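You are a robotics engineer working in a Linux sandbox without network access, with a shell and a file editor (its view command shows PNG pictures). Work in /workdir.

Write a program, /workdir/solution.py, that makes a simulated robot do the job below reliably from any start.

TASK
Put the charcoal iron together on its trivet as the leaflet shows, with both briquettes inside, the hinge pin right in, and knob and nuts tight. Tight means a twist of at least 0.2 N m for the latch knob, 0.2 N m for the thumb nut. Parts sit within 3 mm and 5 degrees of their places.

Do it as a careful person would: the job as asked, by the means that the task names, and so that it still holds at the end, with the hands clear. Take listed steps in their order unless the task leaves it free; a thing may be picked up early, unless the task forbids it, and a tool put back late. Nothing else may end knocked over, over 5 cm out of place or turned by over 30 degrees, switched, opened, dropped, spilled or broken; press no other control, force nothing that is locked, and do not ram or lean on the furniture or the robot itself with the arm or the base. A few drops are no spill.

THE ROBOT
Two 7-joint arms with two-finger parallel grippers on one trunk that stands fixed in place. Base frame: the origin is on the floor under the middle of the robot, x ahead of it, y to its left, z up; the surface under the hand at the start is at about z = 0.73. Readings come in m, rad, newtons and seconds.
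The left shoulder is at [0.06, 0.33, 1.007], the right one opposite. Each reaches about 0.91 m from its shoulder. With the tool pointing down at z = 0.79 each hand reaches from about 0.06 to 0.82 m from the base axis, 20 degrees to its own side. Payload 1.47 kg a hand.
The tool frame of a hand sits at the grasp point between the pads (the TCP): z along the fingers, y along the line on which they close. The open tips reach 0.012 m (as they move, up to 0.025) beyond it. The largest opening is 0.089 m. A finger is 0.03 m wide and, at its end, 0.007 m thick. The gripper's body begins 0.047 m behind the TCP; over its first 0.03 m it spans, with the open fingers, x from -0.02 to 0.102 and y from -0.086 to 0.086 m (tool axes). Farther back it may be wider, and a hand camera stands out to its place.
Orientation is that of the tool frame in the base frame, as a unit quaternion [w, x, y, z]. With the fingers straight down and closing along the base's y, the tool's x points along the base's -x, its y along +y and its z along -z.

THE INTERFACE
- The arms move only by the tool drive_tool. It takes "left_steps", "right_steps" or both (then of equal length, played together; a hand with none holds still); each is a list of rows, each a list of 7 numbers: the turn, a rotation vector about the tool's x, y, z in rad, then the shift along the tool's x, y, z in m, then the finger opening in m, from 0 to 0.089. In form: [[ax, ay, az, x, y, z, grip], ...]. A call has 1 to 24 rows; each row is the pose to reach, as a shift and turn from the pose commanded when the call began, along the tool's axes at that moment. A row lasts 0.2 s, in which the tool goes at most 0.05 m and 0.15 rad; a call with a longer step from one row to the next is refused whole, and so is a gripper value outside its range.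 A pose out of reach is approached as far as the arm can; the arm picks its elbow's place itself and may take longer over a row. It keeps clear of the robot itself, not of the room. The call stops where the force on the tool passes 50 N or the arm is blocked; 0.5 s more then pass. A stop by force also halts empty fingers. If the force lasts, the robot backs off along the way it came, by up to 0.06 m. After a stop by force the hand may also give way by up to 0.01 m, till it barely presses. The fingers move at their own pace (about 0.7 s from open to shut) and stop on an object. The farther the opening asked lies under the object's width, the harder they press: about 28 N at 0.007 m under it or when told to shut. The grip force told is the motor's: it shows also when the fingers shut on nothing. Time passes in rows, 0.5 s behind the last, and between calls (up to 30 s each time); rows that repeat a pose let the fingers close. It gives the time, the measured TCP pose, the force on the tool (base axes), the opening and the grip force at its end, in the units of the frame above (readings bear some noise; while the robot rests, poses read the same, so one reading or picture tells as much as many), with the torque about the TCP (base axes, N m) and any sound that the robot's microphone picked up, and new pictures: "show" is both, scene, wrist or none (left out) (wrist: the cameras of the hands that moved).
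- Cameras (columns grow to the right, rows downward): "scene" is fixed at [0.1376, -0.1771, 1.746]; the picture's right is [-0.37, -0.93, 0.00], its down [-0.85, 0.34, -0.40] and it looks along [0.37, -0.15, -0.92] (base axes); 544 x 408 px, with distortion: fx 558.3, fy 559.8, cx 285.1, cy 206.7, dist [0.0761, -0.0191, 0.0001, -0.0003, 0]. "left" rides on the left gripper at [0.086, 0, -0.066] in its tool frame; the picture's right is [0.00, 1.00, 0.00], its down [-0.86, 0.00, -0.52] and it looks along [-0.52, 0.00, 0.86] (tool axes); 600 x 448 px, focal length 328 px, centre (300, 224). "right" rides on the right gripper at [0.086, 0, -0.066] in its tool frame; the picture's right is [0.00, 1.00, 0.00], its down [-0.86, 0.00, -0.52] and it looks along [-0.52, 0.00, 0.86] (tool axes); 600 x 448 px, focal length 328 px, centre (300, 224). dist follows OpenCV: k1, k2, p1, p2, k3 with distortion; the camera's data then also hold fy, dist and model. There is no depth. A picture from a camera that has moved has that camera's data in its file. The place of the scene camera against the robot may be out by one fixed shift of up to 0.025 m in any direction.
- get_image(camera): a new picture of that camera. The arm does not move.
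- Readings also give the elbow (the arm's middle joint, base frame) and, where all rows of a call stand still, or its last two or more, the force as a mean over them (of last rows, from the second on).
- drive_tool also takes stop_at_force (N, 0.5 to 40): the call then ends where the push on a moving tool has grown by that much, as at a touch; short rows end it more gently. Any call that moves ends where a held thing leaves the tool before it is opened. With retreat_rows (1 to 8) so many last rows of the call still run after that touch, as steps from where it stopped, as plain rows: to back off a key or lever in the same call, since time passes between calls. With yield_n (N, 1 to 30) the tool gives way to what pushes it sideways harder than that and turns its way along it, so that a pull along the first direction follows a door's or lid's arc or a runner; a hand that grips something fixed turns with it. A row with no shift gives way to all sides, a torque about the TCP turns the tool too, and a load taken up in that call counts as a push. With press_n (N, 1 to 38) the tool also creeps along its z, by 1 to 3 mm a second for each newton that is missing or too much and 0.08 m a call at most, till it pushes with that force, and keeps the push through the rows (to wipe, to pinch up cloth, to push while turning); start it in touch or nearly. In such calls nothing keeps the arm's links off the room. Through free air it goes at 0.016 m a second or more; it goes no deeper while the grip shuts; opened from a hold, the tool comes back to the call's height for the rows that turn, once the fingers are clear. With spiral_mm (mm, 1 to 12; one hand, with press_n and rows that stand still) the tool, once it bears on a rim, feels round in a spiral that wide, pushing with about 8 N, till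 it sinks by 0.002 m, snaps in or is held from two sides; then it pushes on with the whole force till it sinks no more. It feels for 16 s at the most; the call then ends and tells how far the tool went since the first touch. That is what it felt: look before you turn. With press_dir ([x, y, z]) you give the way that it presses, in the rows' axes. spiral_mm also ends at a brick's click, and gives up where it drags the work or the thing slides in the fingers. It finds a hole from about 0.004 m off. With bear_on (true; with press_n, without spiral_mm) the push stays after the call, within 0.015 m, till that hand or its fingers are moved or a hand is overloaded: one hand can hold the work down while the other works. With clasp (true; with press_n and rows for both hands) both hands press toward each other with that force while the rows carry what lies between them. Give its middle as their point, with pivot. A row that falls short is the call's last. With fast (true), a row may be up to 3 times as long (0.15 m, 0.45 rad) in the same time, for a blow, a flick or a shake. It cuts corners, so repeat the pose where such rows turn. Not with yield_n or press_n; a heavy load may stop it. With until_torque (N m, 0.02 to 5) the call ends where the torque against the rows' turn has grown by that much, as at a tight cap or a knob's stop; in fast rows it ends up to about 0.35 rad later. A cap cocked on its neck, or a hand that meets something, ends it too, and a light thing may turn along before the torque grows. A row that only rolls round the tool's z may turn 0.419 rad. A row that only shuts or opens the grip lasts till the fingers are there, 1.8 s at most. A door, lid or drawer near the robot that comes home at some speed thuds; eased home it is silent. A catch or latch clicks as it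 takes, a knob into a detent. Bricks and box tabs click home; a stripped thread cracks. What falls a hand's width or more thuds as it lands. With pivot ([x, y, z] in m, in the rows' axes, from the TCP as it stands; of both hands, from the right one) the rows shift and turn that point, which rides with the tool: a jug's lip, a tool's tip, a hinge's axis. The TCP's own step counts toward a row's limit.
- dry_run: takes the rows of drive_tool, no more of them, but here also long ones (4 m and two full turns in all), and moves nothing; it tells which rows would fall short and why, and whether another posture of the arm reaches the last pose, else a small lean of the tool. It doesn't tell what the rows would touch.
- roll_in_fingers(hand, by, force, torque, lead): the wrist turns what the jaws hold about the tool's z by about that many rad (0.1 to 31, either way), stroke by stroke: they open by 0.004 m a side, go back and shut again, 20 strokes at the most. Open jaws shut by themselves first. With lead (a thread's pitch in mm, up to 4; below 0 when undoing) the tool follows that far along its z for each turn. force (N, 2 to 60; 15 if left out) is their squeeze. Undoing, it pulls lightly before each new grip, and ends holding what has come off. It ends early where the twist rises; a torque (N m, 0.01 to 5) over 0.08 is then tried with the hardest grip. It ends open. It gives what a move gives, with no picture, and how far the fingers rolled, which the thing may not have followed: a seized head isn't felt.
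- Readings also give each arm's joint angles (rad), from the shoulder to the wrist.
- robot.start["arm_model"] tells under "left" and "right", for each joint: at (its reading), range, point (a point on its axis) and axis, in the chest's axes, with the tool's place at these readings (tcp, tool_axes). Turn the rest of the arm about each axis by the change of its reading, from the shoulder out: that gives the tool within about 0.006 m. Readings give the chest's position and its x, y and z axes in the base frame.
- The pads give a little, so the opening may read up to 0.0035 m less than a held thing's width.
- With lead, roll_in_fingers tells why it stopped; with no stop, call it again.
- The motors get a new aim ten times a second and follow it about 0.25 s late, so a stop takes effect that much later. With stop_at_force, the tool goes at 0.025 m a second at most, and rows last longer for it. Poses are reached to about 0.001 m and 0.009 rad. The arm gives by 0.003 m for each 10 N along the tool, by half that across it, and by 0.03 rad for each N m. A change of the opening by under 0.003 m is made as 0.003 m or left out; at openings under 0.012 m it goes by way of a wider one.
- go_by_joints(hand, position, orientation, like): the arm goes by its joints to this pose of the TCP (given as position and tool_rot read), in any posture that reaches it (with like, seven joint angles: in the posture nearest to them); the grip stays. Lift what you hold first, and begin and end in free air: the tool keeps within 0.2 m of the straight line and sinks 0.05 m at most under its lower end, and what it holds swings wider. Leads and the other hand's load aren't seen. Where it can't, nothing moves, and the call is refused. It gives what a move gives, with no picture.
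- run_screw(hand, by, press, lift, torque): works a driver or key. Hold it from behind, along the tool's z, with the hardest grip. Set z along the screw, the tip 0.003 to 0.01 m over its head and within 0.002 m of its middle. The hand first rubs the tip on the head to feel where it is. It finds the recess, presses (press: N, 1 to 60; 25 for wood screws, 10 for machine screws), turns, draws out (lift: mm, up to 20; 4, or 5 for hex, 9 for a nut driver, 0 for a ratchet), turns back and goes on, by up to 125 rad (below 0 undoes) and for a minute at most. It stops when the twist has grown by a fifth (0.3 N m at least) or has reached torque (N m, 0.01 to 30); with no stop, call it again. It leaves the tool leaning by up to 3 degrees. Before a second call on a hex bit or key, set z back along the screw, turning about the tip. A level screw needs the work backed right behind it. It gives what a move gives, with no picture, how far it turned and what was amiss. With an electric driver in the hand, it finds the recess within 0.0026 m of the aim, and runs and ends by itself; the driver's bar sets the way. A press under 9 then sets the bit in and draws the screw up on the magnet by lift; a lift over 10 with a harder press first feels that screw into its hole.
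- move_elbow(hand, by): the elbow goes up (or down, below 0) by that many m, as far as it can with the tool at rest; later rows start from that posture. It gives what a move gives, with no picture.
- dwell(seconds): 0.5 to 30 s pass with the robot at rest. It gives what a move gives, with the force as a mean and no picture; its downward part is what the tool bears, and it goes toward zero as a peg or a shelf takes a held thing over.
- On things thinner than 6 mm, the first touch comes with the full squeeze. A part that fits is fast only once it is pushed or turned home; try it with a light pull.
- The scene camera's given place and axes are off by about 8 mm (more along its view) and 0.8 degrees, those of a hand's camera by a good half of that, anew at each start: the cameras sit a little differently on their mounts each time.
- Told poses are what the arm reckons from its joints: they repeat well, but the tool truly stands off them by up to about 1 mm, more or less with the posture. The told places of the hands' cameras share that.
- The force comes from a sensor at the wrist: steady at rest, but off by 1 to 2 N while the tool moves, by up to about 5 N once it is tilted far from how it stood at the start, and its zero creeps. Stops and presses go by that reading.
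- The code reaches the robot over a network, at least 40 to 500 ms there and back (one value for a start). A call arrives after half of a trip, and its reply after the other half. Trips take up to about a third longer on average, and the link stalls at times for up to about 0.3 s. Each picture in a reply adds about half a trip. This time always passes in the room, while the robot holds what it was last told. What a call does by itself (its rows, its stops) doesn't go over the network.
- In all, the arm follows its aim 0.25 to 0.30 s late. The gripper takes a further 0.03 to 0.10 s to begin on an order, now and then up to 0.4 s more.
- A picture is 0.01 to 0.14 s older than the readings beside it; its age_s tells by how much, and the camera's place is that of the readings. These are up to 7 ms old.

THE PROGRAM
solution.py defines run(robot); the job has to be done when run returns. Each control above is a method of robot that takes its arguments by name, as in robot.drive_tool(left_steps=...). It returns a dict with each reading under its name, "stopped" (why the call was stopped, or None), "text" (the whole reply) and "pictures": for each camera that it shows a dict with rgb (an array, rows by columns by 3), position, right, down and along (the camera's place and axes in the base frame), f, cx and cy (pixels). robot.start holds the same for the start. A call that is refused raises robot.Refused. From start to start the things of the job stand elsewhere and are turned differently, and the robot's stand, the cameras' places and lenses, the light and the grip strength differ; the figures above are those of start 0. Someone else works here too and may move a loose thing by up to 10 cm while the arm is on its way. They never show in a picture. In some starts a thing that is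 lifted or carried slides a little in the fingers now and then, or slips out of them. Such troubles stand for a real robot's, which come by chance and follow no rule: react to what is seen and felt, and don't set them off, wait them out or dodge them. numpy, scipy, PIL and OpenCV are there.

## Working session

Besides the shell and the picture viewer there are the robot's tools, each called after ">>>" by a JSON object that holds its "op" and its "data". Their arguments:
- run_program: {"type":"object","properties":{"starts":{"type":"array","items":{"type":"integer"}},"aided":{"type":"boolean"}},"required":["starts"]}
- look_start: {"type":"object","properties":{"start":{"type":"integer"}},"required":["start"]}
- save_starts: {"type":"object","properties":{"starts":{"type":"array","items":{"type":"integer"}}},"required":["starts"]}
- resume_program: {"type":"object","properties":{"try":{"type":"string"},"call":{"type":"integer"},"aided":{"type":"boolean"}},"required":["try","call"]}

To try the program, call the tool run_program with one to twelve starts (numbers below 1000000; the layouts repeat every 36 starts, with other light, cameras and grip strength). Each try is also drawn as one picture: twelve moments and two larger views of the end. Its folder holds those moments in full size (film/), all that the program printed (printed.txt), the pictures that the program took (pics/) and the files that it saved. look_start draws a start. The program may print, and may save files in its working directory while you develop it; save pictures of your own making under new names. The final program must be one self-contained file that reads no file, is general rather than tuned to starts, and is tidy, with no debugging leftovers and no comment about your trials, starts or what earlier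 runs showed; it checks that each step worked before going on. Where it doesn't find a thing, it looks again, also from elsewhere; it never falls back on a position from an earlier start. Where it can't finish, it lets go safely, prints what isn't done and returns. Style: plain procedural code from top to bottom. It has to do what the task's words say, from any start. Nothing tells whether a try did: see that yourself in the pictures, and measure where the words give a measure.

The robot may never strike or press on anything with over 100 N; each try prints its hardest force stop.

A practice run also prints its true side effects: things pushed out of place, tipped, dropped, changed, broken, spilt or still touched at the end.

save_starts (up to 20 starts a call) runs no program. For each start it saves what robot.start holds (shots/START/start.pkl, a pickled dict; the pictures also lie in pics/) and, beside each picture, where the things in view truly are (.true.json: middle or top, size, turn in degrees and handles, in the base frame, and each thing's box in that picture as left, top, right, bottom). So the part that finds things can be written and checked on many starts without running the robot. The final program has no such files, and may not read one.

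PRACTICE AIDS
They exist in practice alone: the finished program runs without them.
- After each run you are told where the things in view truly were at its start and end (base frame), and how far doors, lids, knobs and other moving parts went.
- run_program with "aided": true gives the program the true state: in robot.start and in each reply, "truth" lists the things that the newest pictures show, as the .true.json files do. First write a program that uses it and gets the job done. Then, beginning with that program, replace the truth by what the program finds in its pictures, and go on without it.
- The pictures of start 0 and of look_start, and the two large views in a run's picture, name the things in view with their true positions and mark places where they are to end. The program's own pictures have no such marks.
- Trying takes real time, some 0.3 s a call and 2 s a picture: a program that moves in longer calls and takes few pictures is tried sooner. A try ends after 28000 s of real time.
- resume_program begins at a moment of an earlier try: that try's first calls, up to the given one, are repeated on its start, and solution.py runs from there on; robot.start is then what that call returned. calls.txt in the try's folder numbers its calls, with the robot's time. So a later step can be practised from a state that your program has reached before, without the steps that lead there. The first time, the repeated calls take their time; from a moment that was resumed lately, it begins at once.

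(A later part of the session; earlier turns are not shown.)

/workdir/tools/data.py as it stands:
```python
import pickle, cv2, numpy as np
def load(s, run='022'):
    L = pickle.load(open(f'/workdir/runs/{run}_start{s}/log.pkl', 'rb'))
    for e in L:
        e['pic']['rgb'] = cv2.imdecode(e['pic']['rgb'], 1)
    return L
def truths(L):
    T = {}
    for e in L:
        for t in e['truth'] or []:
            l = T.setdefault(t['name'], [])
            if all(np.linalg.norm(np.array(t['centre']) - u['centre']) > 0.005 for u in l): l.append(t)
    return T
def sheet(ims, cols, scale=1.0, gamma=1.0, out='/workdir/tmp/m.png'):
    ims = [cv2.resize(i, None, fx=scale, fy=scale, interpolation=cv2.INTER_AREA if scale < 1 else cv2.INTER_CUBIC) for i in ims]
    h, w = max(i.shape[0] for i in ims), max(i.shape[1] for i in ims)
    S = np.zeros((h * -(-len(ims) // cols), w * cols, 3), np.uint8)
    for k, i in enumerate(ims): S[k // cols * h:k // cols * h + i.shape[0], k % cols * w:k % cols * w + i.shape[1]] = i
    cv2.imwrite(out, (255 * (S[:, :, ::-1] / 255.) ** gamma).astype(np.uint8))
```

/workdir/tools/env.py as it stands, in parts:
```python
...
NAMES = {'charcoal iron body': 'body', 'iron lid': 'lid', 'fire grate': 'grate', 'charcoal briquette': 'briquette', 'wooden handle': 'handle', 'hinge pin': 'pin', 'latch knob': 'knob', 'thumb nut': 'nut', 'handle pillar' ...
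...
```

```bash
cd /workdir && cat src/3_vision.py dev/motion.py tools/env.py
```

```text
# ------------------------------------------------------------------ fitting shapes to pictures

def view_of(picture, tool, width):
    """A picture with its edge strengths, in units of its grain."""
    rgb, lens = picture['rgb'], np.array([[picture['f'], 0, picture['cx'] - 0.5],
                                          [0, picture.get('fy', picture['f']), picture['cy'] - 0.5], [0, 0, 1]])
    if picture.get('dist') is not None:
        rgb = cv2.undistort(rgb, lens, np.array(picture['dist'], float))
    level = np.sqrt(rgb.astype(np.float32) + 10)
    channels = level @ np.float32([[0.33, 1.0, -0.5], [0.34, 0.0, 1.0], [0.33, -1.0, -0.5]])
    channels = np.dstack([cv2.GaussianBlur(channels[..., k], (0, 0), blur) for k, blur in enumerate((0.7, 1.1, 1.1))])
    across, down = (cv2.Scharr(channels, cv2.CV_32F, dx, 1 - dx) for dx in (1, 0))
    grain = np.maximum(np.median(np.hypot(across, down).reshape(-1, 3), axis=0), 0.6)
    grain = np.maximum(grain, 0.8 * grain[0])
    across, down = across / grain, down / grain
    tensor = np.dstack([(across ** 2).sum(axis=2), (across * down).sum(axis=2), (down ** 2).sum(axis=2)])
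    return dict(rgb=rgb, lens=lens, tensor=tensor, tool=tool, width=width, hand=hand_shape(width))


def pixels_of(view, points):
    """Where points in the camera's frame show."""
    scaled = points @ view['lens'].T
    return scaled[..., :2] / np.maximum(scaled[..., 2:], 1e-3)


def in_frame(view, pixels, border=4):
    return ((pixels > border) & (pixels < np.array(view['rgb'].shape[1::-1]) - border)).all(axis=-1)


def sighted(shape, view, in_camera):
    """The edge samples in sight, with their pixels and their normals in the picture."""
    found = visible_edges(shape, inverse(in_camera)[:3, 3])
    points = apply(in_camera, shape['points'][found])
    pixels = pixels_of(view, points)
    along = pixels_of(view, points + 0.1 * shape['tangents'][found] @ in_camera[:3, :3].T) - pixels
    keep = in_frame(view, pixels) & (points[:, 2] > 20) & (length(along) * points[:, 2] > 0.03 * view['lens'][0, 0])
    keep &= ~hidden(view['hand'], apply(STATE['mount'], points), STATE['mount'][:3, 3])
    for other, pose in view.get('blockers', ()):
        if other is not shape:
            relative = inverse(pose) @ view['tool'] @ STATE['mount']
            keep &= ~hidden(other, apply(relative, points), relative[:3, 3])
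    return found[keep], pixels[keep], unit(along[keep])[:, ::-1] * (1, -1)


def edge_profiles(view, pixels, normals, steps):
    """How much like an edge of the right direction the picture is, from 0 to 1, at steps along each normal."""
    spots = (pixels[:, None] + steps[:, None] * normals[:, None]).astype(np.float32)
    xx, xy, yy = cv2.remap(view['tensor'], spots, None, cv2.INTER_CUBIC).transpose(2, 0, 1)
    across = xx * normals[:, :1] ** 2 + 2 * xy * normals[:, :1] * normals[:, 1:] + yy * normals[:, 1:] ** 2
    strength = np.sqrt(np.maximum(across - 3 * (xx + yy - across), 0))
    return strength ** 2 / (strength ** 2 + 3 * strength + 6)


def align(pairs, placing, spread, sweeps=(1.0, 0.4), rounds=4):
    """Fit (shape, view) pairs to their pictures.

    placing(values) gives each pair's pose in its camera; spread is how far each value may be off.
    Returns the values and, for each pair, how well each sample in sight is borne out by an edge.
    """
    spread, random = np.array(spread, float), np.random.default_rng(0)
    values = np.zeros(len(spread))
    for stage, sweep in enumerate((*sweeps, *[0] * rounds)):
        poses = placing(values * spread)
        nudged = [placing((values + 1e-3 * step) * spread) for step in np.eye(len(spread))]
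        sights, slopes = [], []
        for k, (shape, view) in enumerate(pairs):
            found, pixels, normals = sighted(shape, view, poses[k])
            sights.append((view, pixels, normals))
            slopes.append(np.stack([((pixels_of(view, apply(other[k], shape['points'][found])) - pixels) * normals).sum(axis=1)
                                    for other in nudged], axis=1) / 1e-3)
        slopes = np.vstack(slopes)
        if len(slopes) < 8:
            return values * spread, [np.zeros(0) for _ in pairs]
        wander = sweep * np.median(length(slopes))
        steps = np.arange(-2 * min(round(4 + 4 * wander), 60), 2 * min(round(4 + 4 * wander), 60) + 1) / 2
        profiles = np.vstack([edge_profiles(*sight, steps) for sight in sights if len(sight[1])]).astype(np.float32)
        if sweep:
            values = values + best_shift(profiles, slopes, values, sweep, wander, random)
            continue
        offsets, weights = nearest_edges(profiles, steps, 1.5 if stage == len(sweeps) else 1.0)
        change = np.zeros(len(spread))
        for _ in range(4):
            trust = weights / (1 + ((offsets - slopes @ change) / 0.6) ** 2) / (1 + len(slopes) / 200)
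            change = np.linalg.solve(slopes.T * trust @ slopes + 0.1 * np.eye(len(spread)), slopes.T @ (trust * offsets) - 0.1 * values)
        values = values + change
    borne = weights * np.exp(-((offsets - slopes @ change) / 1.2) ** 2)
    return values * spread, np.split(borne, np.cumsum([len(pixels) for _, pixels, _ in sights])[:-1])


def best_shift(profiles, slopes, values, sweep, wander, random):
    """The change of the values that lays the most samples on edges, by ever finer random search."""
    rows = random.permutation(len(slopes))[:300]
    profiles = profiles[rows] - 0.7 * cv2.blur(profiles[rows], (25, 1))
    best, middle = np.zeros((1, len(values))), profiles.shape[1] // 2
    for share in (1.0, 0.35, 0.12):
        smooth = cv2.GaussianBlur(profiles, (0, 0), max(0.5 * share * wander, 1.0), sigmaY=0.01)
        tries = np.vstack([best, best[random.integers(len(best), size=2500)] + share * sweep * random.normal(size=(2500, len(values)))])
        cells = np.clip(np.rint(2 * tries @ slopes[rows].T).astype(int) + middle, 0, 2 * middle)
        scores = smooth[np.arange(len(rows)), cells].mean(axis=1) - 0.002 * ((values + tries) ** 2).sum(axis=1)
        best = tries[np.argsort(-scores)[:25]]
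    return best[0]


def nearest_edges(profiles, steps, tolerance):
    before, here, after = profiles[:, :-2], profiles[:, 1:-1], profiles[:, 2:]
    peaks = np.where((here >= before) & (here > after), here, 0)
    pick = np.arange(len(profiles)), (peaks * np.exp(-0.25 * (steps[1:-1] / tolerance) ** 2)).argmax(axis=1)
    bend = np.minimum(before[pick] - 2 * here[pick] + after[pick], -1e-6)
    return steps[1:-1][pick[1]] + np.clip(0.25 * (before[pick] - after[pick]) / bend, -0.25, 0.25), peaks[pick]


def fit(name, pose, views, spread, about=np.eye(4), **options):
    """Refine a part's pose in the room; spread is its doubt along and round the axes of the frame about."""
    shape = SHAPES[name]
    pivot = moved(*apply(pose, shape['points'].mean(axis=0))) @ pose_of(turn=turn_of(about))
    cameras, rest = [inverse(view['tool'] @ STATE['mount']) for view in views], inverse(pivot) @ pose

    def changed(values):
        return pivot @ pose_of(values[:3], values[3:]) @ rest

    values, borne = align([(shape, view) for view in views], lambda values: [camera @ changed(values) for camera in cameras],
                          spread, **options)
    return changed(values), borne
import numpy as np
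import cv2
from scipy.spatial.transform import Rotation

MM = 0.001
UP = np.array([0.0, 0.0, 1.0])
OPEN = 0.089
STATE = {}


# ---------------------------------------------------------------- geometry

def turn(vector):
    return Rotation.from_rotvec(vector).as_matrix()


def turn_vector(matrix):
    return Rotation.from_matrix(matrix).as_rotvec()


def yawed(degrees):
    return turn(np.radians(degrees) * UP)


def heading(vector):
    return np.degrees(np.arctan2(vector[1], vector[0]))


def wrap(degrees, period=360.0):
    return (degrees + period / 2) % period - period / 2


def pointing_down(yaw, lean=0.0):
    """Tool axes with the camera on the side opposite to yaw; lean swings the fingers toward yaw."""
    return yawed(yaw) @ turn([0, -np.radians(lean), 0]) @ np.diag([-1.0, 1.0, -1.0])


def yaw_of(axes):
    return heading(axes[:, 1]) - 90


def finger_reach(width):
    """How far the finger tips stand beyond the TCP at this opening."""
    return np.sqrt(0.055 ** 2 - (width / 2 - 0.009) ** 2) - 0.030


# ---------------------------------------------------------------- moving

def call(name, **arguments):
    reply = getattr(STATE['robot'], name)(**arguments)
    STATE['reply'] = reply
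    return reply


def tool_pose(hand):
    reply = STATE['reply']
    w, x, y, z = reply[hand + '_tool_rot']
    return np.array(reply[hand + '_position'], float), Rotation.from_quat([x, y, z, w]).as_matrix()


def force(hand):
    return np.array(STATE['reply'][hand + '_contact_force'], float)


def opening(hand):
    return STATE['reply'][hand + '_grip_width']


def track(hand, position, axes):
    """Keep the estimate of the commanded pose, from which all rows count, in step with the readings."""
    seen, seen_axes = tool_pose(hand)
    slip, twist = seen - position, turn_vector(seen_axes @ axes.T)
    lost = STATE['reply']['stopped'] or np.linalg.norm(slip) > 1.5 * MM or np.linalg.norm(twist) > 0.015
    gain = 1.0 if lost else 0.25
    STATE['aim'][hand] = position + gain * slip, turn(gain * twist) @ axes


def drive(hand, poses, grips=None, **options):
    """Go through the poses (position, axes), one row each."""
    grips = grips or [STATE['grip'][hand]] * len(poses)
    for first in range(0, len(poses), 24):
        origin, frame = STATE['aim'][hand]
        part = list(zip(poses, grips))[first:first + 24]
        rows = [[float(v) for v in (*turn_vector(frame.T @ axes), *(frame.T @ (position - origin)), grip)]
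                for (position, axes), grip in part]
        reply = call('drive_tool', **{hand + '_steps': rows}, **options)
        STATE['grip'][hand] = part[-1][1]
        track(hand, *part[-1][0])
        if reply['stopped']:
            break
    return reply


def move(hand, position=None, axes=None, step=0.04, rest=1, **options):
    """Straight move; a short turn goes with it."""
    start, frame = STATE['aim'][hand]
    position = start if position is None else np.asarray(position, float)
    twist = np.zeros(3) if axes is None else turn_vector(axes @ frame.T)
    count = int(max(np.linalg.norm(position - start) / step, np.linalg.norm(twist) / 0.13)) + 1
    shares = [k / count for k in range(1, count + 1)] + [1.0] * rest
    return drive(hand, [(start + s * (position - start), turn(s * twist) @ frame) for s in shares], **options)


def shift(hand, by, **options):
    return move(hand, STATE['aim'][hand][0] + by, **options)


def set_grip(hand, width):
    drive(hand, [STATE['aim'][hand]] * 3, [float(np.clip(width, 0, OPEN))] * 3)
    return opening(hand)


def joint_pose(hand, angles):
    model = STATE['model'][hand]
    axes, place = np.eye(3), STATE['chest'].copy()
    points, directions = [], []
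    for axis, point, change in zip(np.array(model['axis']), np.array(model['point']), angles - np.array(model['at'])):
        points.append(axes @ point + place)
        directions.append(axes @ axis)
        step = turn(axis * change)
        place = place + axes @ (point - step @ point)
        axes = axes @ step
    return axes @ model['tcp'] + place, axes @ np.array(model['tool_axes']).T, np.array(points), np.array(directions)


def shoulder(hand):
    return STATE['chest'] + STATE['model'][hand]['point'][0]


def wrist_roll(hand, position, axes):
    """Degrees by which the last joint stands off the middle of its range."""
    return wrap(yaw_of(axes) - heading(position - shoulder(hand)) - 180)


def posture(hand, position, axes):
    """Elbow-up joint angles for a pose, or None where it is out of reach."""
    model = STATE['model'][hand]
    low, high = np.array(model['range']).T
    base = np.radians(heading(position - shoulder(hand))) * model['axis'][0][2]
    angles = np.array([base, 0.2, 0.0, 1.6, 0.0, 1.4, -np.radians(wrist_roll(hand, position, axes))])
    for _ in range(60):
        place, frame, points, directions = joint_pose(hand, angles)
        error = np.r_[position - place, 0.3 * turn_vector(axes @ frame.T)]
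        if np.linalg.norm(error) < 0.5 * MM:
            return angles
        jacobian = np.vstack([np.cross(directions, place - points).T, 0.3 * directions.T]) * [1, 1, 0.2, 1, 1, 1, 1]
        change = jacobian.T @ np.linalg.solve(jacobian @ jacobian.T + 1e-4 * np.eye(6), error) * [1, 1, 0.2, 1, 1, 1, 1]
        angles = np.clip(angles + change / max(1.0, abs(change).max() / 0.3), low + 0.1, high - 0.1)
    return None


def go_by_posture(hand, position, axes):
    angles = posture(hand, position, axes)
    x, y, z, w = Rotation.from_matrix(axes).as_quat()
    call('go_by_joints', hand=hand, position=[float(v) for v in position], orientation=[float(v) for v in (w, x, y, z)],
         like=[float(v) for v in angles])
    track(hand, position, axes)


def glide(hand, position, axes, step=0.045, **options):
    """Straight move on which the wrist rolls the way that its range allows."""
    start, frame = STATE['aim'][hand]
    swing = wrap(heading(position - shoulder(hand)) - heading(start - shoulder(hand)))
    swing += wrist_roll(hand, position, axes) - wrist_roll(hand, start, frame)
    lean = turn_vector(yawed(-swing) @ axes @ frame.T)
    count = int(max(np.linalg.norm(position - start) / step, (np.radians(abs(swing)) + np.linalg.norm(lean)) / 0.14)) + 1
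    shares = [k / count for k in range(1, count + 1)] + [1.0]
    return drive(hand, [(start + s * (position - start), yawed(s * swing) @ turn(s * lean) @ frame) for s in shares], **options)


def begin(robot):
    STATE.update(robot=robot, reply=robot.start, model=robot.start['arm_model'], chest=np.array(robot.start['chest position']))
    STATE['aim'] = {hand: tool_pose(hand) for hand in ('left', 'right')}
    STATE['grip'] = {hand: OPEN for hand in ('left', 'right')}
import sys, pickle, time; sys.path.insert(0, '/workdir/tools')
from data import *
for f in ('src/1_geometry.py', 'src/2_shapes.py', 'src/3_vision.py'): exec(open('/workdir/' + f).read())
np.set_printoptions(suppress=True, linewidth=170, precision=2)
NOMINAL = GIVEN_MOUNT; STATE['mount'] = NOMINAL.copy()
NAMES = {'charcoal iron body': 'body', 'iron lid': 'lid', 'fire grate': 'grate', 'charcoal briquette': 'briquette', 'wooden handle': 'handle', 'hinge pin': 'pin', 'latch knob': 'knob', 'thumb nut': 'nut', 'handle pillar': 'pillar'}
MID = dict(body=(87.5, 0, 44.5), lid=(87.5, 0, 53), grate=(0, 0, 24), briquette=(0, 0, 18), handle=(0, 0, 13), pin=(14.5, 0, 0), knob=(0, 0, 15.5), nut=(0, 0, 7), pillar=(0, 0, 28))
def true_pose(t):
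    n = NAMES[t['name']]
    return moved(*(np.array(t['centre']) * 1000)) @ turned(z=t['yaw'] + dict(pin=90, knob=30).get(n, 0)) @ moved(*(-np.array(MID[n])))
def mkview(e, camrot=True):
    tp, tR = e['pose']; T = np.eye(4); T[:3, :3] = tR; T[:3, 3] = np.array(tp) * 1000
    p = e['pic']
    if camrot: T[:3, :3] = np.array([p['right'], p['down'], p['along']]).T @ NOMINAL[:3, :3].T
    T = pose_of(T[:3, 3], turn_of(T))
    v = view_of(p, T, e['w'] * 1000); v['tag'] = e.get('tag'); return v
def overlay(view, items, scale=3, crop=True, gamma=0.7, pad=15):
    im = cv2.resize((255 * (view['rgb'] / 255.) ** gamma).astype(np.uint8), None, fx=scale, fy=scale, interpolation=cv2.INTER_CUBIC); allp = []
    for shape, cam in items:
        f, px, n = sighted(shape, view, cam); allp.append(px)
        for p in px: cv2.circle(im, tuple(np.rint(((p + 0.5) * scale - 0.5) * 4).astype(int)), 3, (0, 255, 0), -1, cv2.LINE_AA, 2)
    allp = np.vstack(allp)
    if crop and len(allp):
        a, b = np.maximum(allp.min(0) - pad, 0).astype(int) * scale, (allp.max(0) + pad).astype(int) * scale
        im = im[a[1]:b[1], a[0]:b[0]]
    return im
def incam(view, pose): return inverse(view['tool'] @ STATE['mount']) @ pose
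```

```bash
cd /workdir && cat tools/data.py tools/bundle.py dev/ah.py dev/c1.py; tail -12 tools/env.py; python3 -c "
import json
d=json.load(open('shots/0/pics/000_scene.true.json')) if 0 else None
"; ls shots shots/0 shots/0/pics runs
```

```text
import pickle, cv2, numpy as np
def load(s, run='022'):
    L = pickle.load(open(f'/workdir/runs/{run}_start{s}/log.pkl', 'rb'))
    for e in L:
        e['pic']['rgb'] = cv2.imdecode(e['pic']['rgb'], 1)
    return L
def truths(L):
    T = {}
    for e in L:
        for t in e['truth'] or []:
            l = T.setdefault(t['name'], [])
            if all(np.linalg.norm(np.array(t['centre']) - u['centre']) > 0.005 for u in l): l.append(t)
    return T
def sheet(ims, cols, scale=1.0, gamma=1.0, out='/workdir/tmp/m.png'):
    ims = [cv2.resize(i, None, fx=scale, fy=scale, interpolation=cv2.INTER_AREA if scale < 1 else cv2.INTER_CUBIC) for i in ims]
    h, w = max(i.shape[0] for i in ims), max(i.shape[1] for i in ims)
    S = np.zeros((h * -(-len(ims) // cols), w * cols, 3), np.uint8)
    for k, i in enumerate(ims): S[k // cols * h:k // cols * h + i.shape[0], k % cols * w:k % cols * w + i.shape[1]] = i
    cv2.imwrite(out, (255 * (S[:, :, ::-1] / 255.) ** gamma).astype(np.uint8))
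exec(open('/workdir/tools/env.py').read())
import scipy.sparse as sp, scipy.sparse.linalg as spl, os
CAMROT = int(os.environ.get('CAMROT', 1))
P = dict(P0)
if os.path.exists('/workdir/tmp/P.pkl') and not os.environ.get('FRESH'): P.update(pickle.load(open('/workdir/tmp/P.pkl', 'rb')))
FIXED = set('floor gin gend gx0 phl padz0 platez0 lidlow qh bh hh nh'.split())
starts = list(range(12)); D = []
for s in starts:
    L = load(s); T = truths(L); V = []
    for e in L:
        v = mkview(e, CAMROT); v['tensor'] = v['tensor'].astype(np.float16); v['rgb'] = v['rgb'][:, :, :1].copy(); V.append(v)
    objs = [[NAMES[k], true_pose(t), true_pose(t)] for k, ts in T.items() if k in NAMES for t in ts if t['tilt'] in (0, 90, 91, 89)]
    D.append(dict(V=V, objs=objs, mount=NOMINAL.copy(), verr=[np.eye(4) for _ in V]))
keys = [k for k in P if k not in FIXED]
def observe(shape, v, cam, first):
    if first:
        piv = apply(cam, shape['points'].mean(0))
        pl = lambda x: [moved(*x[:3]) @ cam]
        x, b = align([(shape, v)], pl, [3, 3, 2])
        if len(b[0]) < 20 or b[0].mean() < 0.3: return None
        cam = pl(x)[0]
    f, px, n = sighted(shape, v, cam)
    if len(f) < 20: return None
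    steps = np.arange(-8, 9) / 2
    off, w = nearest_edges(edge_profiles(v, px, n, steps), steps, 1.2)
    return f, px + off[:, None] * n, n, w
def twist_J(pts, G):  # G: d(res)/d(point) ; returns d/d(translation), d/d(rot deg)
    return np.c_[G, np.cross(pts, G) * np.pi / 180]
for it in range(int(sys.argv[1])):
    S = build(P); dS = {}
    base = lofts(P)
    for k in keys:
        q = dict(P); q[k] += 1e-5; lo = lofts(q)
        for n in S:
            if any(np.abs(np.array(a) - np.array(b)).max() > 1e-9 for a, b in zip(lo[n], base[n])):
                pts = shape_of(lo[n], SPACING[n])['points']
                if pts.shape == S[n]['points'].shape: dS.setdefault(n, []).append((keys.index(k), (pts - S[n]['points']) / 1e-5))
    N = len(keys); prior = [np.full(N, 1.0)]; pres = [np.array([P[k] - P0[k] for k in keys])]
    for d in D:
        d['m0'] = N; N += 6; prior.append([5, 5, 5, 1, 1, 1]); dm = inverse(NOMINAL) @ d['mount']; pres.append(np.r_[dm[:3, 3], turn_of(dm)])
        d['o0'] = N; N += 6 * len(d['objs'])
        for n, p, t in d['objs']:
            prior.append([3, 3, 3, 0.02, 0.02, 1] if n != 'pin' else [3, 3, 3, 1, 1, 1]); dm = inverse(t) @ p; pres.append(np.r_[dm[:3, 3], turn_of(dm)])
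        d['v0'] = N; N += 6 * len(d['V'])
        for e in d['verr']: prior.append([0.25] * 3 + [0.04] * 3); pres.append(np.r_[e[:3, 3], turn_of(e)])
    prior = np.concatenate(prior); pres = np.concatenate(pres)
    H = np.diag(1 / prior ** 2); g = -pres / prior ** 2; stats = {}
    for d in D:
        idx = [d['o0'] + 6 * i + 2 for i, o in enumerate(d['objs']) if o[0] != 'pin']; n = len(idx); M = (np.eye(n) - 1 / n) / 0.3 ** 2
        H[np.ix_(idx, idx)] += M; g[idx] -= M @ pres[idx]
    for d in D:
        STATE['mount'] = d['mount']
        for vi, v0 in enumerate(d['V']):
            v = dict(v0, tensor=v0['tensor'].astype(np.float32)); tool = v['tool'] @ d['verr'][vi]; C = inverse(tool @ d['mount'])
            items = [(n, C @ p, oi) for oi, (n, p, t) in enumerate(d['objs'])]
            if it >= 2: items += [('finger', inverse(d['mount']) @ fp, None) for fp in finger_poses(v['width'])]
            for n, cam, oi in items:
                if not in_frame(v, pixels_of(v, apply(cam, S[n]['points'].mean(0))), -30): continue
                vv = v if oi is not None else dict(v, hand=shape_of([apply(p, [block((-19, 19), (4, 42), (-75,))[0], block((-19, 19), (4, 21), (-39,))[0]]) for p in finger_poses(v['width'])], 9))
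                o = observe(S[n], vv, cam, it == 0)
                if o is None: continue
                f, q, nn, w = o; X = S[n]['points'][f]; Xc = apply(cam, X); fl = v['lens'][0, 0]
                r = ((pixels_of(v, Xc) - q) * nn).sum(1)
                G = fl / Xc[:, 2:] * np.c_[nn, -(nn * Xc[:, :2]).sum(1) / Xc[:, 2]]
                Go = G @ cam[:3, :3]
                cols = [np.arange(6) + d['m0']]; J = [-twist_J(Xc, G)]
                if oi is not None:
                    cols += [d['o0'] + 6 * oi + np.arange(6), d['v0'] + 6 * vi + np.arange(6)]
                    J += [twist_J(X, Go), -twist_J(apply(d['mount'], Xc), G @ d['mount'][:3, :3].T)]
                if it >= 2:
                    cols.append([k for k, _ in dS[n]]); J.append(np.stack([(dp[f] * Go).sum(1) for _, dp in dS[n]], 1))
                J = np.hstack(J); cols = np.concatenate(cols)
                ww = w / (1 + (r / (8 if it == 0 else 0.6)) ** 2) / (1 + len(f) / 200) * (0.3 if oi is None else 1)
                H[np.ix_(cols, cols)] += J.T * ww @ J; g[cols] -= J.T @ (ww * r)
                stats.setdefault(n, []).append(np.mean(w * np.exp(-(r / 1.2) ** 2)))
    x = np.linalg.solve(H, g) * (1.0 if it < 3 else 1.4)
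    for i, k in enumerate(keys): P[k] += x[i]
    up = lambda i: pose_of(x[i:i + 3], x[i + 3:i + 6])
    for d in D:
        d['mount'] = d['mount'] @ up(d['m0'])
        for oi, o in enumerate(d['objs']): o[1] = o[1] @ up(d['o0'] + 6 * oi)
        for vi in range(len(d['V'])): d['verr'][vi] = d['verr'][vi] @ up(d['v0'] + 6 * vi)
    if it % 5 == 4: print(it, {k: round(float(np.mean(v)), 3) for k, v in stats.items()}, flush=True)
print({k: round(float(v), 2) for k, v in P.items()})
for s, d in zip(starts, D):
    dm = inverse(NOMINAL) @ d['mount']; e = np.array([apply(o[1], MID[o[0]]) - apply(o[2], MID[o[0]]) for o in d['objs']])
    ve = np.array([np.r_[e_[:3, 3], turn_of(e_)] for e_ in d['verr']])
    print(s, 'mount', dm[:3, 3], turn_of(dm), 'obj err', e.mean(0), e.std(0), 'view', ve.std(0))
for n in MID: print(n, np.mean([(inverse(o[2]) @ o[1])[:3, 3] for d in D for o in d['objs'] if o[0] == n], 0))
pickle.dump(P, open('/workdir/tmp/P.pkl', 'wb')); pickle.dump([{k: d[k] for k in ('mount', 'objs', 'verr')} for d in D], open('/workdir/tmp/B.pkl', 'wb'))

BODY = np.array([0.460, -0.293 + 0.0885, 0.747]); BR = yawed(-90)
def body(x, y, z): return BODY + BR @ (np.array([x, y, z]) * MM)
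def best_yaw(p, yaw, period, p2=None, dyaw=0):
    c = [yaw + k * period for k in range(int(360 / period))]
    return min(c, key=lambda a: max(abs(wrist_roll(H, p, pointing_down(a))), abs(wrist_roll(H, p2, pointing_down(a + dyaw))) if p2 is not None else 0))
def over(p, R, z=0.93):
    a = STATE['aim'][H][0]
    if a[2] < z: move(H, [a[0], a[1], z])
    glide(H, np.array([p[0], p[1], z]), R)

def pick(tip, yaw, width, slack=0.02, z=0.93):
    p = np.array(tip) + UP * finger_reach(width)
    set_grip(H, width + slack)
    over(p, pointing_down(yaw), z)
    move(H, p + UP * 0.04)
    move(H, p, stop_at_force=4); say('down')
    set_grip(H, 0); say('grip')
    shift(H, UP * 0.03, step=0.015); say('lifted')
    return p

def still(n=3, **kw):
    return drive(H, [STATE['aim'][H]] * n, **kw)
def probe(contact, R, way=-UP, depth=0.004, f=1.2, tries=20, pitch=0.5):
    u = np.cross(way, [0.3, 0.5, 0.8]); u /= np.linalg.norm(u); v = np.cross(way, u)
    for k in range(tries):
        o = pitch * MM * np.sqrt(k) * (np.cos(2.4 * k) * u + np.sin(2.4 * k) * v)
        move(H, contact + o - way * 0.0025, R)
        t0 = np.array(STATE['reply']['right_ft_torque'])
        r = move(H, contact + o + way * depth, R, step=0.0004, rest=1, stop_at_force=f)
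        b = tool_pose(H)[0] - contact
        print('  probe', k, (b * 1000).round(1), force(H), (STATE['reply']['right_ft_torque'] - t0).round(2), bool(r['stopped']))
        if b @ way > depth - 0.001: return True
        shift(H, -way * 0.003)
    return False
def rolls(pose, degrees):
    n = int(np.ceil(abs(degrees) / 21))
    return [(pose[0], pose[1] @ turn([0, 0, np.radians(degrees) * k / n])) for k in range(1, n + 1)]
LOG = []
def shot(tag):
    r = STATE['robot'].get_image(camera='right')
    pic = dict(r['pictures']['right']); pic['rgb'] = cv2.imencode('.png', pic['rgb'])[1]
    LOG.append(dict(tag=tag, pic=pic, pose=tool_pose('right'), w=opening('right'), truth=r.get('truth')))
    note(r)
def run(robot):
    dbg_begin(robot)
    move('left', [0.35, 0.35, 1.10])
    R = pointing_down(180, -31)
    k = 0
    for j, y in enumerate((-0.46, -0.29, -0.12, 0.05)):
        for x in (0.32, 0.46, 0.60)[::1 if j % 2 == 0 else -1]:
            STATE['grip'][H] = (0.089, 0.06, 0.03)[k % 3]; k += 1
            move(H, [x, y, 0.97], R, rest=3); shot('survey')
    b = np.array(TRUTH['charcoal iron body'][0]['centre'])
    STATE['grip'][H] = 0.04
    for yaw, lean, z, back in ((180, 0, 0.93, 0), (90, 0, 0.93, 0), (270, 0, 0.93, 0), (180, -31, 0.90, 0.04)):
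        p = np.array([b[0] - back, b[1], z])
        glide(H, p, pointing_down(yaw, lean)); drive(H, [STATE['aim'][H]] * 2); shot('body')
    for name in ('fire grate', 'charcoal briquette', 'iron lid', 'hinge pin', 'latch knob', 'handle pillar', 'wooden handle', 'thumb nut'):
        seen = []
        for s in LOG:
            for t in s['truth']:
                if t['name'] == name and all(np.linalg.norm(np.array(t['centre']) - c) > 0.005 for c in seen): seen.append(np.array(t['centre']))
        for c in seen:
            glide(H, np.array([c[0], c[1], 0.89]), pointing_down(270 if c[1] < -0.25 else 180)); drive(H, [STATE['aim'][H]] * 2); shot(name)
    pickle.dump(LOG, open('log.pkl', 'wb'))
    v = view_of(p, T, e['w'] * 1000); v['tag'] = e.get('tag'); return v
def overlay(view, items, scale=3, crop=True, gamma=0.7, pad=15):
    im = cv2.resize((255 * (view['rgb'] / 255.) ** gamma).astype(np.uint8), None, fx=scale, fy=scale, interpolation=cv2.INTER_CUBIC); allp = []
    for shape, cam in items:
        f, px, n = sighted(shape, view, cam); allp.append(px)
        for p in px: cv2.circle(im, tuple(np.rint(((p + 0.5) * scale - 0.5) * 4).astype(int)), 3, (0, 255, 0), -1, cv2.LINE_AA, 2)
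    allp = np.vstack(allp)
    if crop and len(allp):
        a, b = np.maximum(allp.min(0) - pad, 0).astype(int) * scale, (allp.max(0) + pad).astype(int) * scale
        im = im[a[1]:b[1], a[0]:b[0]]
    return im
def incam(view, pose): return inverse(view['tool'] @ STATE['mount']) @ pose
runs:
002_start1
003_start0
004_start0
005_start0
006_start0
007_start0
008_start0
009_start0
010_start0
011_start0
012_start0
013_start0
014_start0
015_start0
016_start0
017_start0
018_start0
019_start0
020_start0
021_start0
022_start0
022_start1
022_start10
022_start11
022_start2
022_start3
022_start4
022_start5
022_start6
022_start7
022_start8
022_start9

shots:
0
1
10
11
2
3
4
5
6
7
8
9

shots/0:
pics
start.pkl

shots/0/pics:
000_left.json
000_left.png
000_left.true.json
000_right.json
000_right.png
000_right.true.json
000_scene.json
000_scene.png
000_scene.true.json
x.pkl
```

View /workdir/start0/pics/000_scene.png

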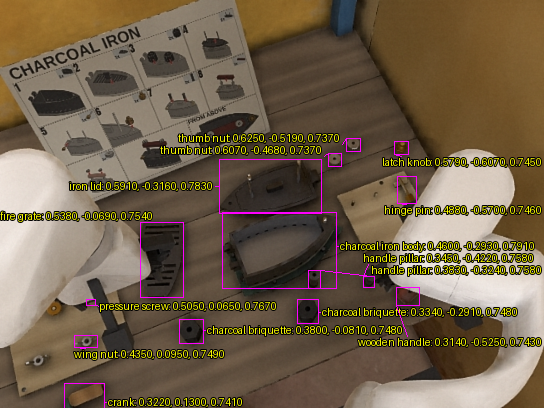

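```bash
cd /workdir && cat > tmp/t.py <<'E'
exec(open('/workdir/tools/env.py').read())
L=load(4)
sheet([e['pic']['rgb'] for e in L[:12]],4,0.8,0.7)
for s in range(12):
    T=truths(load(s))
    b=np.array(T['charcoal iron body'][0]['centre'])*1000
    print(s,b[:2].round(),' '.join(f"{NAMES[k][:4]}({(np.array(t['centre'][:2])*1000).round().astype(int).tolist()})".replace(' ','') for k,ts in T.items() if k in NAMES and 'body' not in k for t in ts))
print(T.keys())
print(T['thumb nut'][0])
E
python3 tmp/t.py
```

```text
0 [ 460. -293.] grat([538,-69]) briq([380,-81]) briq([334,-291]) lid([591,-316]) pin([488,-570]) pill([383,-324]) pill([345,-422]) hand([314,-525]) knob([579,-607]) nut([607,-468]) nut([625,-519])
1 [ 510. -243.] grat([632,-19]) briq([366,24]) briq([377,-105]) lid([665,-227]) pin([537,-520]) pill([361,-348]) pill([362,-204]) hand([545,-583]) knob([504,-434]) nut([630,-399]) nut([726,-409])
2 [ 510. -243.] grat([640,-10]) briq([361,-158]) briq([525,-1]) lid([650,-220]) pin([538,-520]) pill([406,-142]) pill([668,-494]) hand([377,-332]) knob([403,-523]) nut([530,-446]) nut([675,-370])
3 [ 460. -243.] grat([485,-32]) briq([375,-89]) briq([309,-67]) lid([630,-217]) pin([487,-520]) pill([541,-333]) pill([574,-495]) hand([324,-334]) knob([406,-505]) nut([486,-396]) nut([471,-451])
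4 [ 510. -243.] grat([559,-12]) briq([385,76]) briq([411,-140]) lid([660,-421]) pin([537,-520]) pill([372,-440]) pill([676,-141]) hand([386,-269]) knob([451,-552]) nut([452,-376]) nut([518,-442])
5 [ 610. -243.] grat([711,-27]) briq([510,53]) briq([472,-49]) lid([752,-290]) pin([638,-520]) pill([499,-177]) pill([482,-374]) hand([481,-487]) knob([557,-453]) nut([635,-422]) nut([670,-472])
6 [ 460. -293.] grat([452,-66]) briq([320,-42]) briq([313,-178]) lid([591,-329]) pin([487,-570]) pill([341,-279]) pill([365,-372]) hand([298,-386]) knob([405,-536]) nut([422,-434]) nut([458,-506])
7 [ 560. -343.] grat([597,-116]) briq([460,-122]) briq([441,-316]) lid([703,-376]) pin([588,-620]) pill([452,-643]) pill([746,-568]) hand([421,-534]) knob([523,-611]) nut([566,-515]) nut([533,-568])
8 [ 510. -293.] grat([600,-112]) briq([353,34]) briq([427,-122]) lid([661,-355]) pin([538,-570]) pill([375,-325]) pill([348,-518]) hand([382,-599]) knob([480,-497]) nut([463,-430]) nut([403,-470])
9 [ 510. -293.] grat([469,-85]) briq([358,-60]) briq([324,-275]) lid([632,-302]) pin([538,-570]) pill([345,-329]) pill([405,-359]) hand([367,-476]) knob([415,-592]) nut([504,-462]) nut([555,-479])
10 [ 410. -343.] grat([462,-140]) briq([286,-80]) briq([290,-166]) lid([528,-348]) pin([438,-620]) pill([251,-515]) pill([275,-474]) hand([277,-315]) knob([424,-559]) nut([327,-468]) nut([374,-562])
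11 [ 610. -243.] grat([636,-44]) briq([443,-20]) briq([492,-126]) lid([750,-267]) pin([637,-520]) pill([591,-436]) pill([427,-558]) hand([513,-376]) knob([475,-520]) nut([646,-477]) nut([720,-534])
dict_keys(['fire grate', 'charcoal briquette', 'iron lid', 'hinge pin', 'handle pillar', 'wooden handle', 'latch knob', 'thumb nut', 'charcoal iron body', 'crank', 'wing nut', 'leaflet', 'pressure screw', 'spacer tube', 'thick washer', 'lower roller'])
{'name': 'thumb nut', 'centre': [0.646, -0.477, 0.745], 'size': [0.027, 0.027, 0.014], 'yaw': -137.0, 'tilt': 0, 'foot_top_z': [0.738, 0.752]}
```

View /workdir/tmp/m.png

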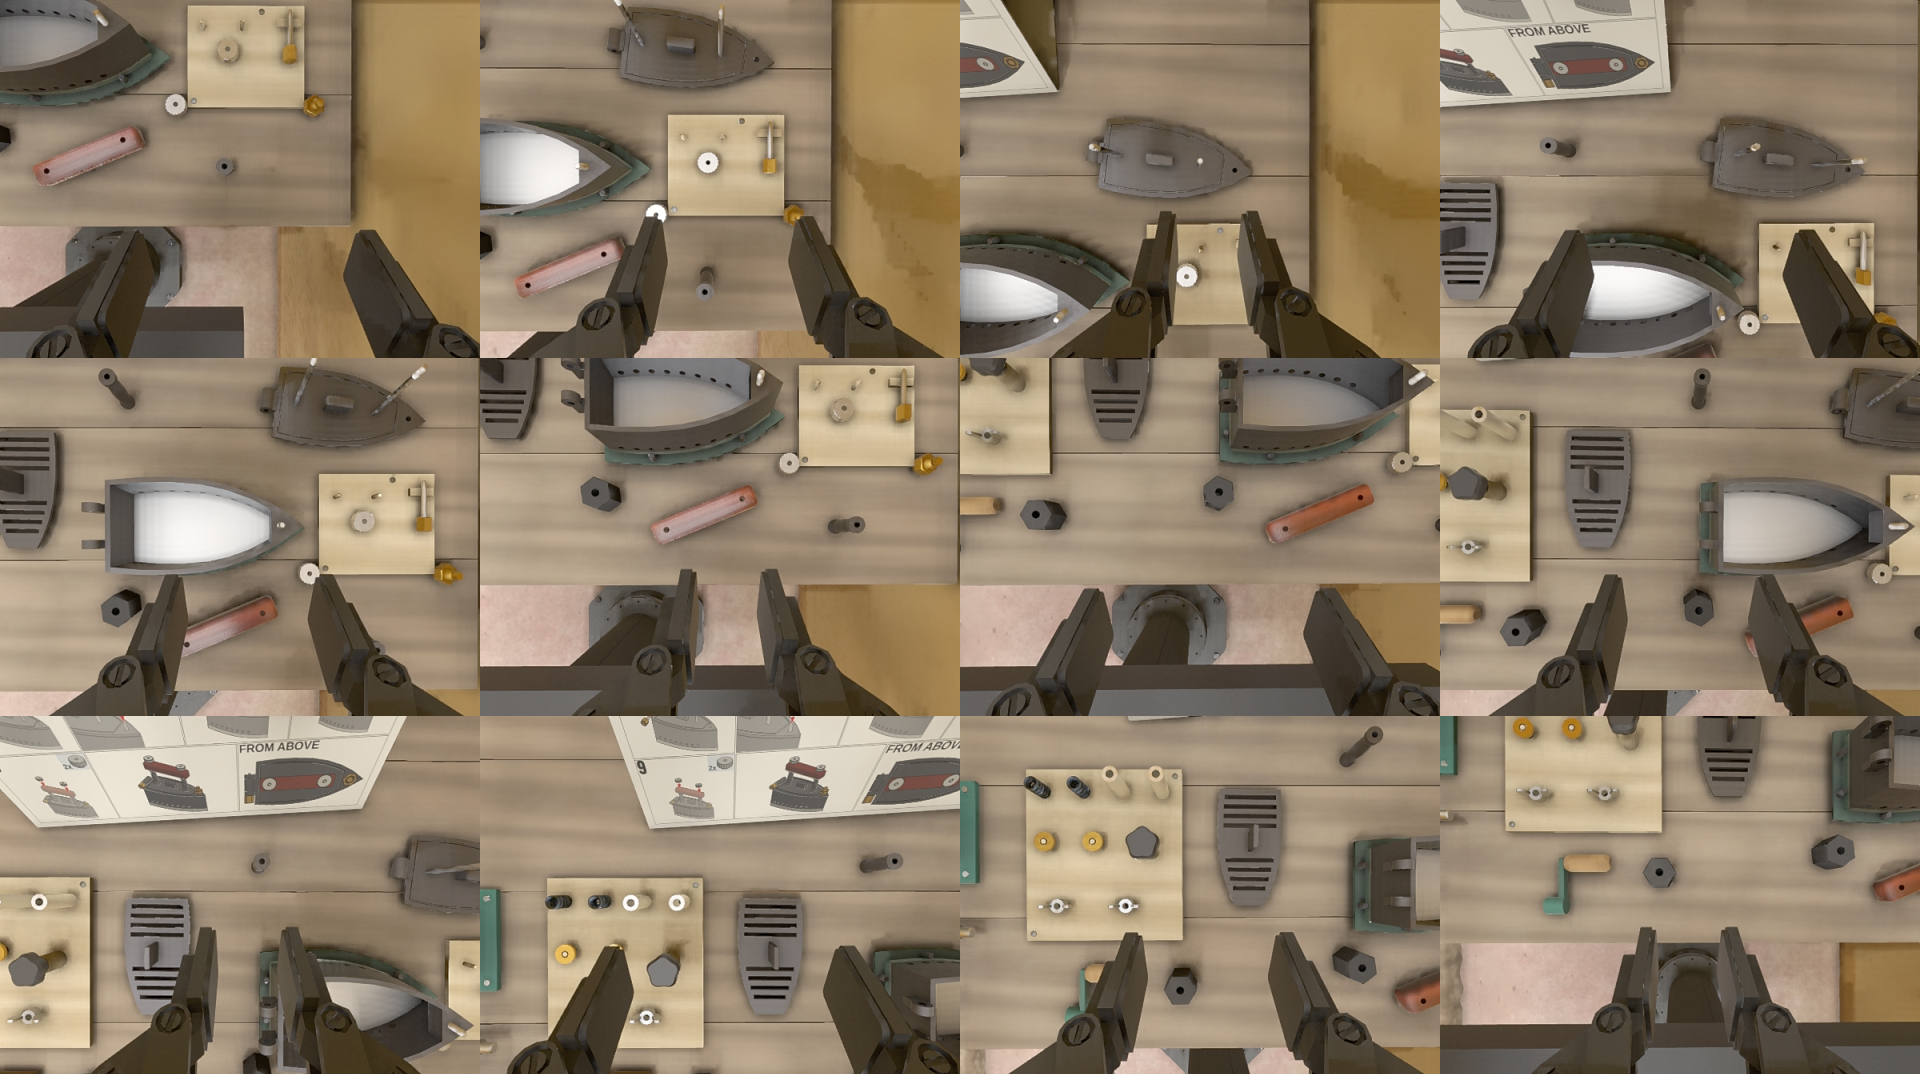

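```bash
cd /workdir && cat > tmp/t.py <<'E'
exec(open('/workdir/tools/env.py').read())
ims=[]
for s in (1,8,7,11,0,2):
    L=load(s); ims.append(L[1]['pic']['rgb'])
sheet(ims,3,1.0,0.7)
for s in range(12):
    T=truths(load(s))
    print(s,[(k[:6],T[k][0]['yaw']) for k in ('wooden handle','iron lid','fire grate','hinge pin')], T['leaflet'][0]['centre'], T['leaflet'][0]['yaw'])
E
python3 tmp/t.py
```

```text
0 [('wooden', 111.0), ('iron l', 87.0), ('fire g', 160.0), ('hinge ', -90.0)] [0.809, -0.156, 0.863] -87.0
1 [('wooden', -2.0), ('iron l', -95.0), ('fire g', -88.0), ('hinge ', -90.0)] [0.869, -0.138, 0.863] -91.0
2 [('wooden', -79.0), ('iron l', -104.0), ('fire g', 82.0), ('hinge ', -90.0)] [0.872, -0.196, 0.863] -91.0
3 [('wooden', 34.0), ('iron l', -91.0), ('fire g', 85.0), ('hinge ', -90.0)] [0.805, -0.14, 0.863] -92.0
4 [('wooden', 112.0), ('iron l', -97.0), ('fire g', 179.0), ('hinge ', -90.0)] [0.834, -0.06, 0.863] -86.0
5 [('wooden', -99.0), ('iron l', -85.0), ('fire g', 169.0), ('hinge ', -90.0)] [0.932, -0.179, 0.863] -89.0
6 [('wooden', -104.0), ('iron l', -84.0), ('fire g', -90.0), ('hinge ', -90.0)] [0.799, -0.245, 0.863] -83.0
7 [('wooden', 128.0), ('iron l', 76.0), ('fire g', -88.0), ('hinge ', -90.0)] [0.918, -0.276, 0.863] -89.0
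8 [('wooden', -145.0), ('iron l', -86.0), ('fire g', 172.0), ('hinge ', -90.0)] [0.844, -0.193, 0.863] -87.0
9 [('wooden', 66.0), ('iron l', -93.0), ('fire g', -67.0), ('hinge ', -90.0)] [0.809, -0.207, 0.863] -93.0
10 [('wooden', -52.0), ('iron l', -93.0), ('fire g', -153.0), ('hinge ', -90.0)] [0.737, -0.15, 0.863] -81.0
11 [('wooden', -95.0), ('iron l', -106.0), ('fire g', 83.0), ('hinge ', -90.0)] [0.957, -0.173, 0.863] -94.0
```

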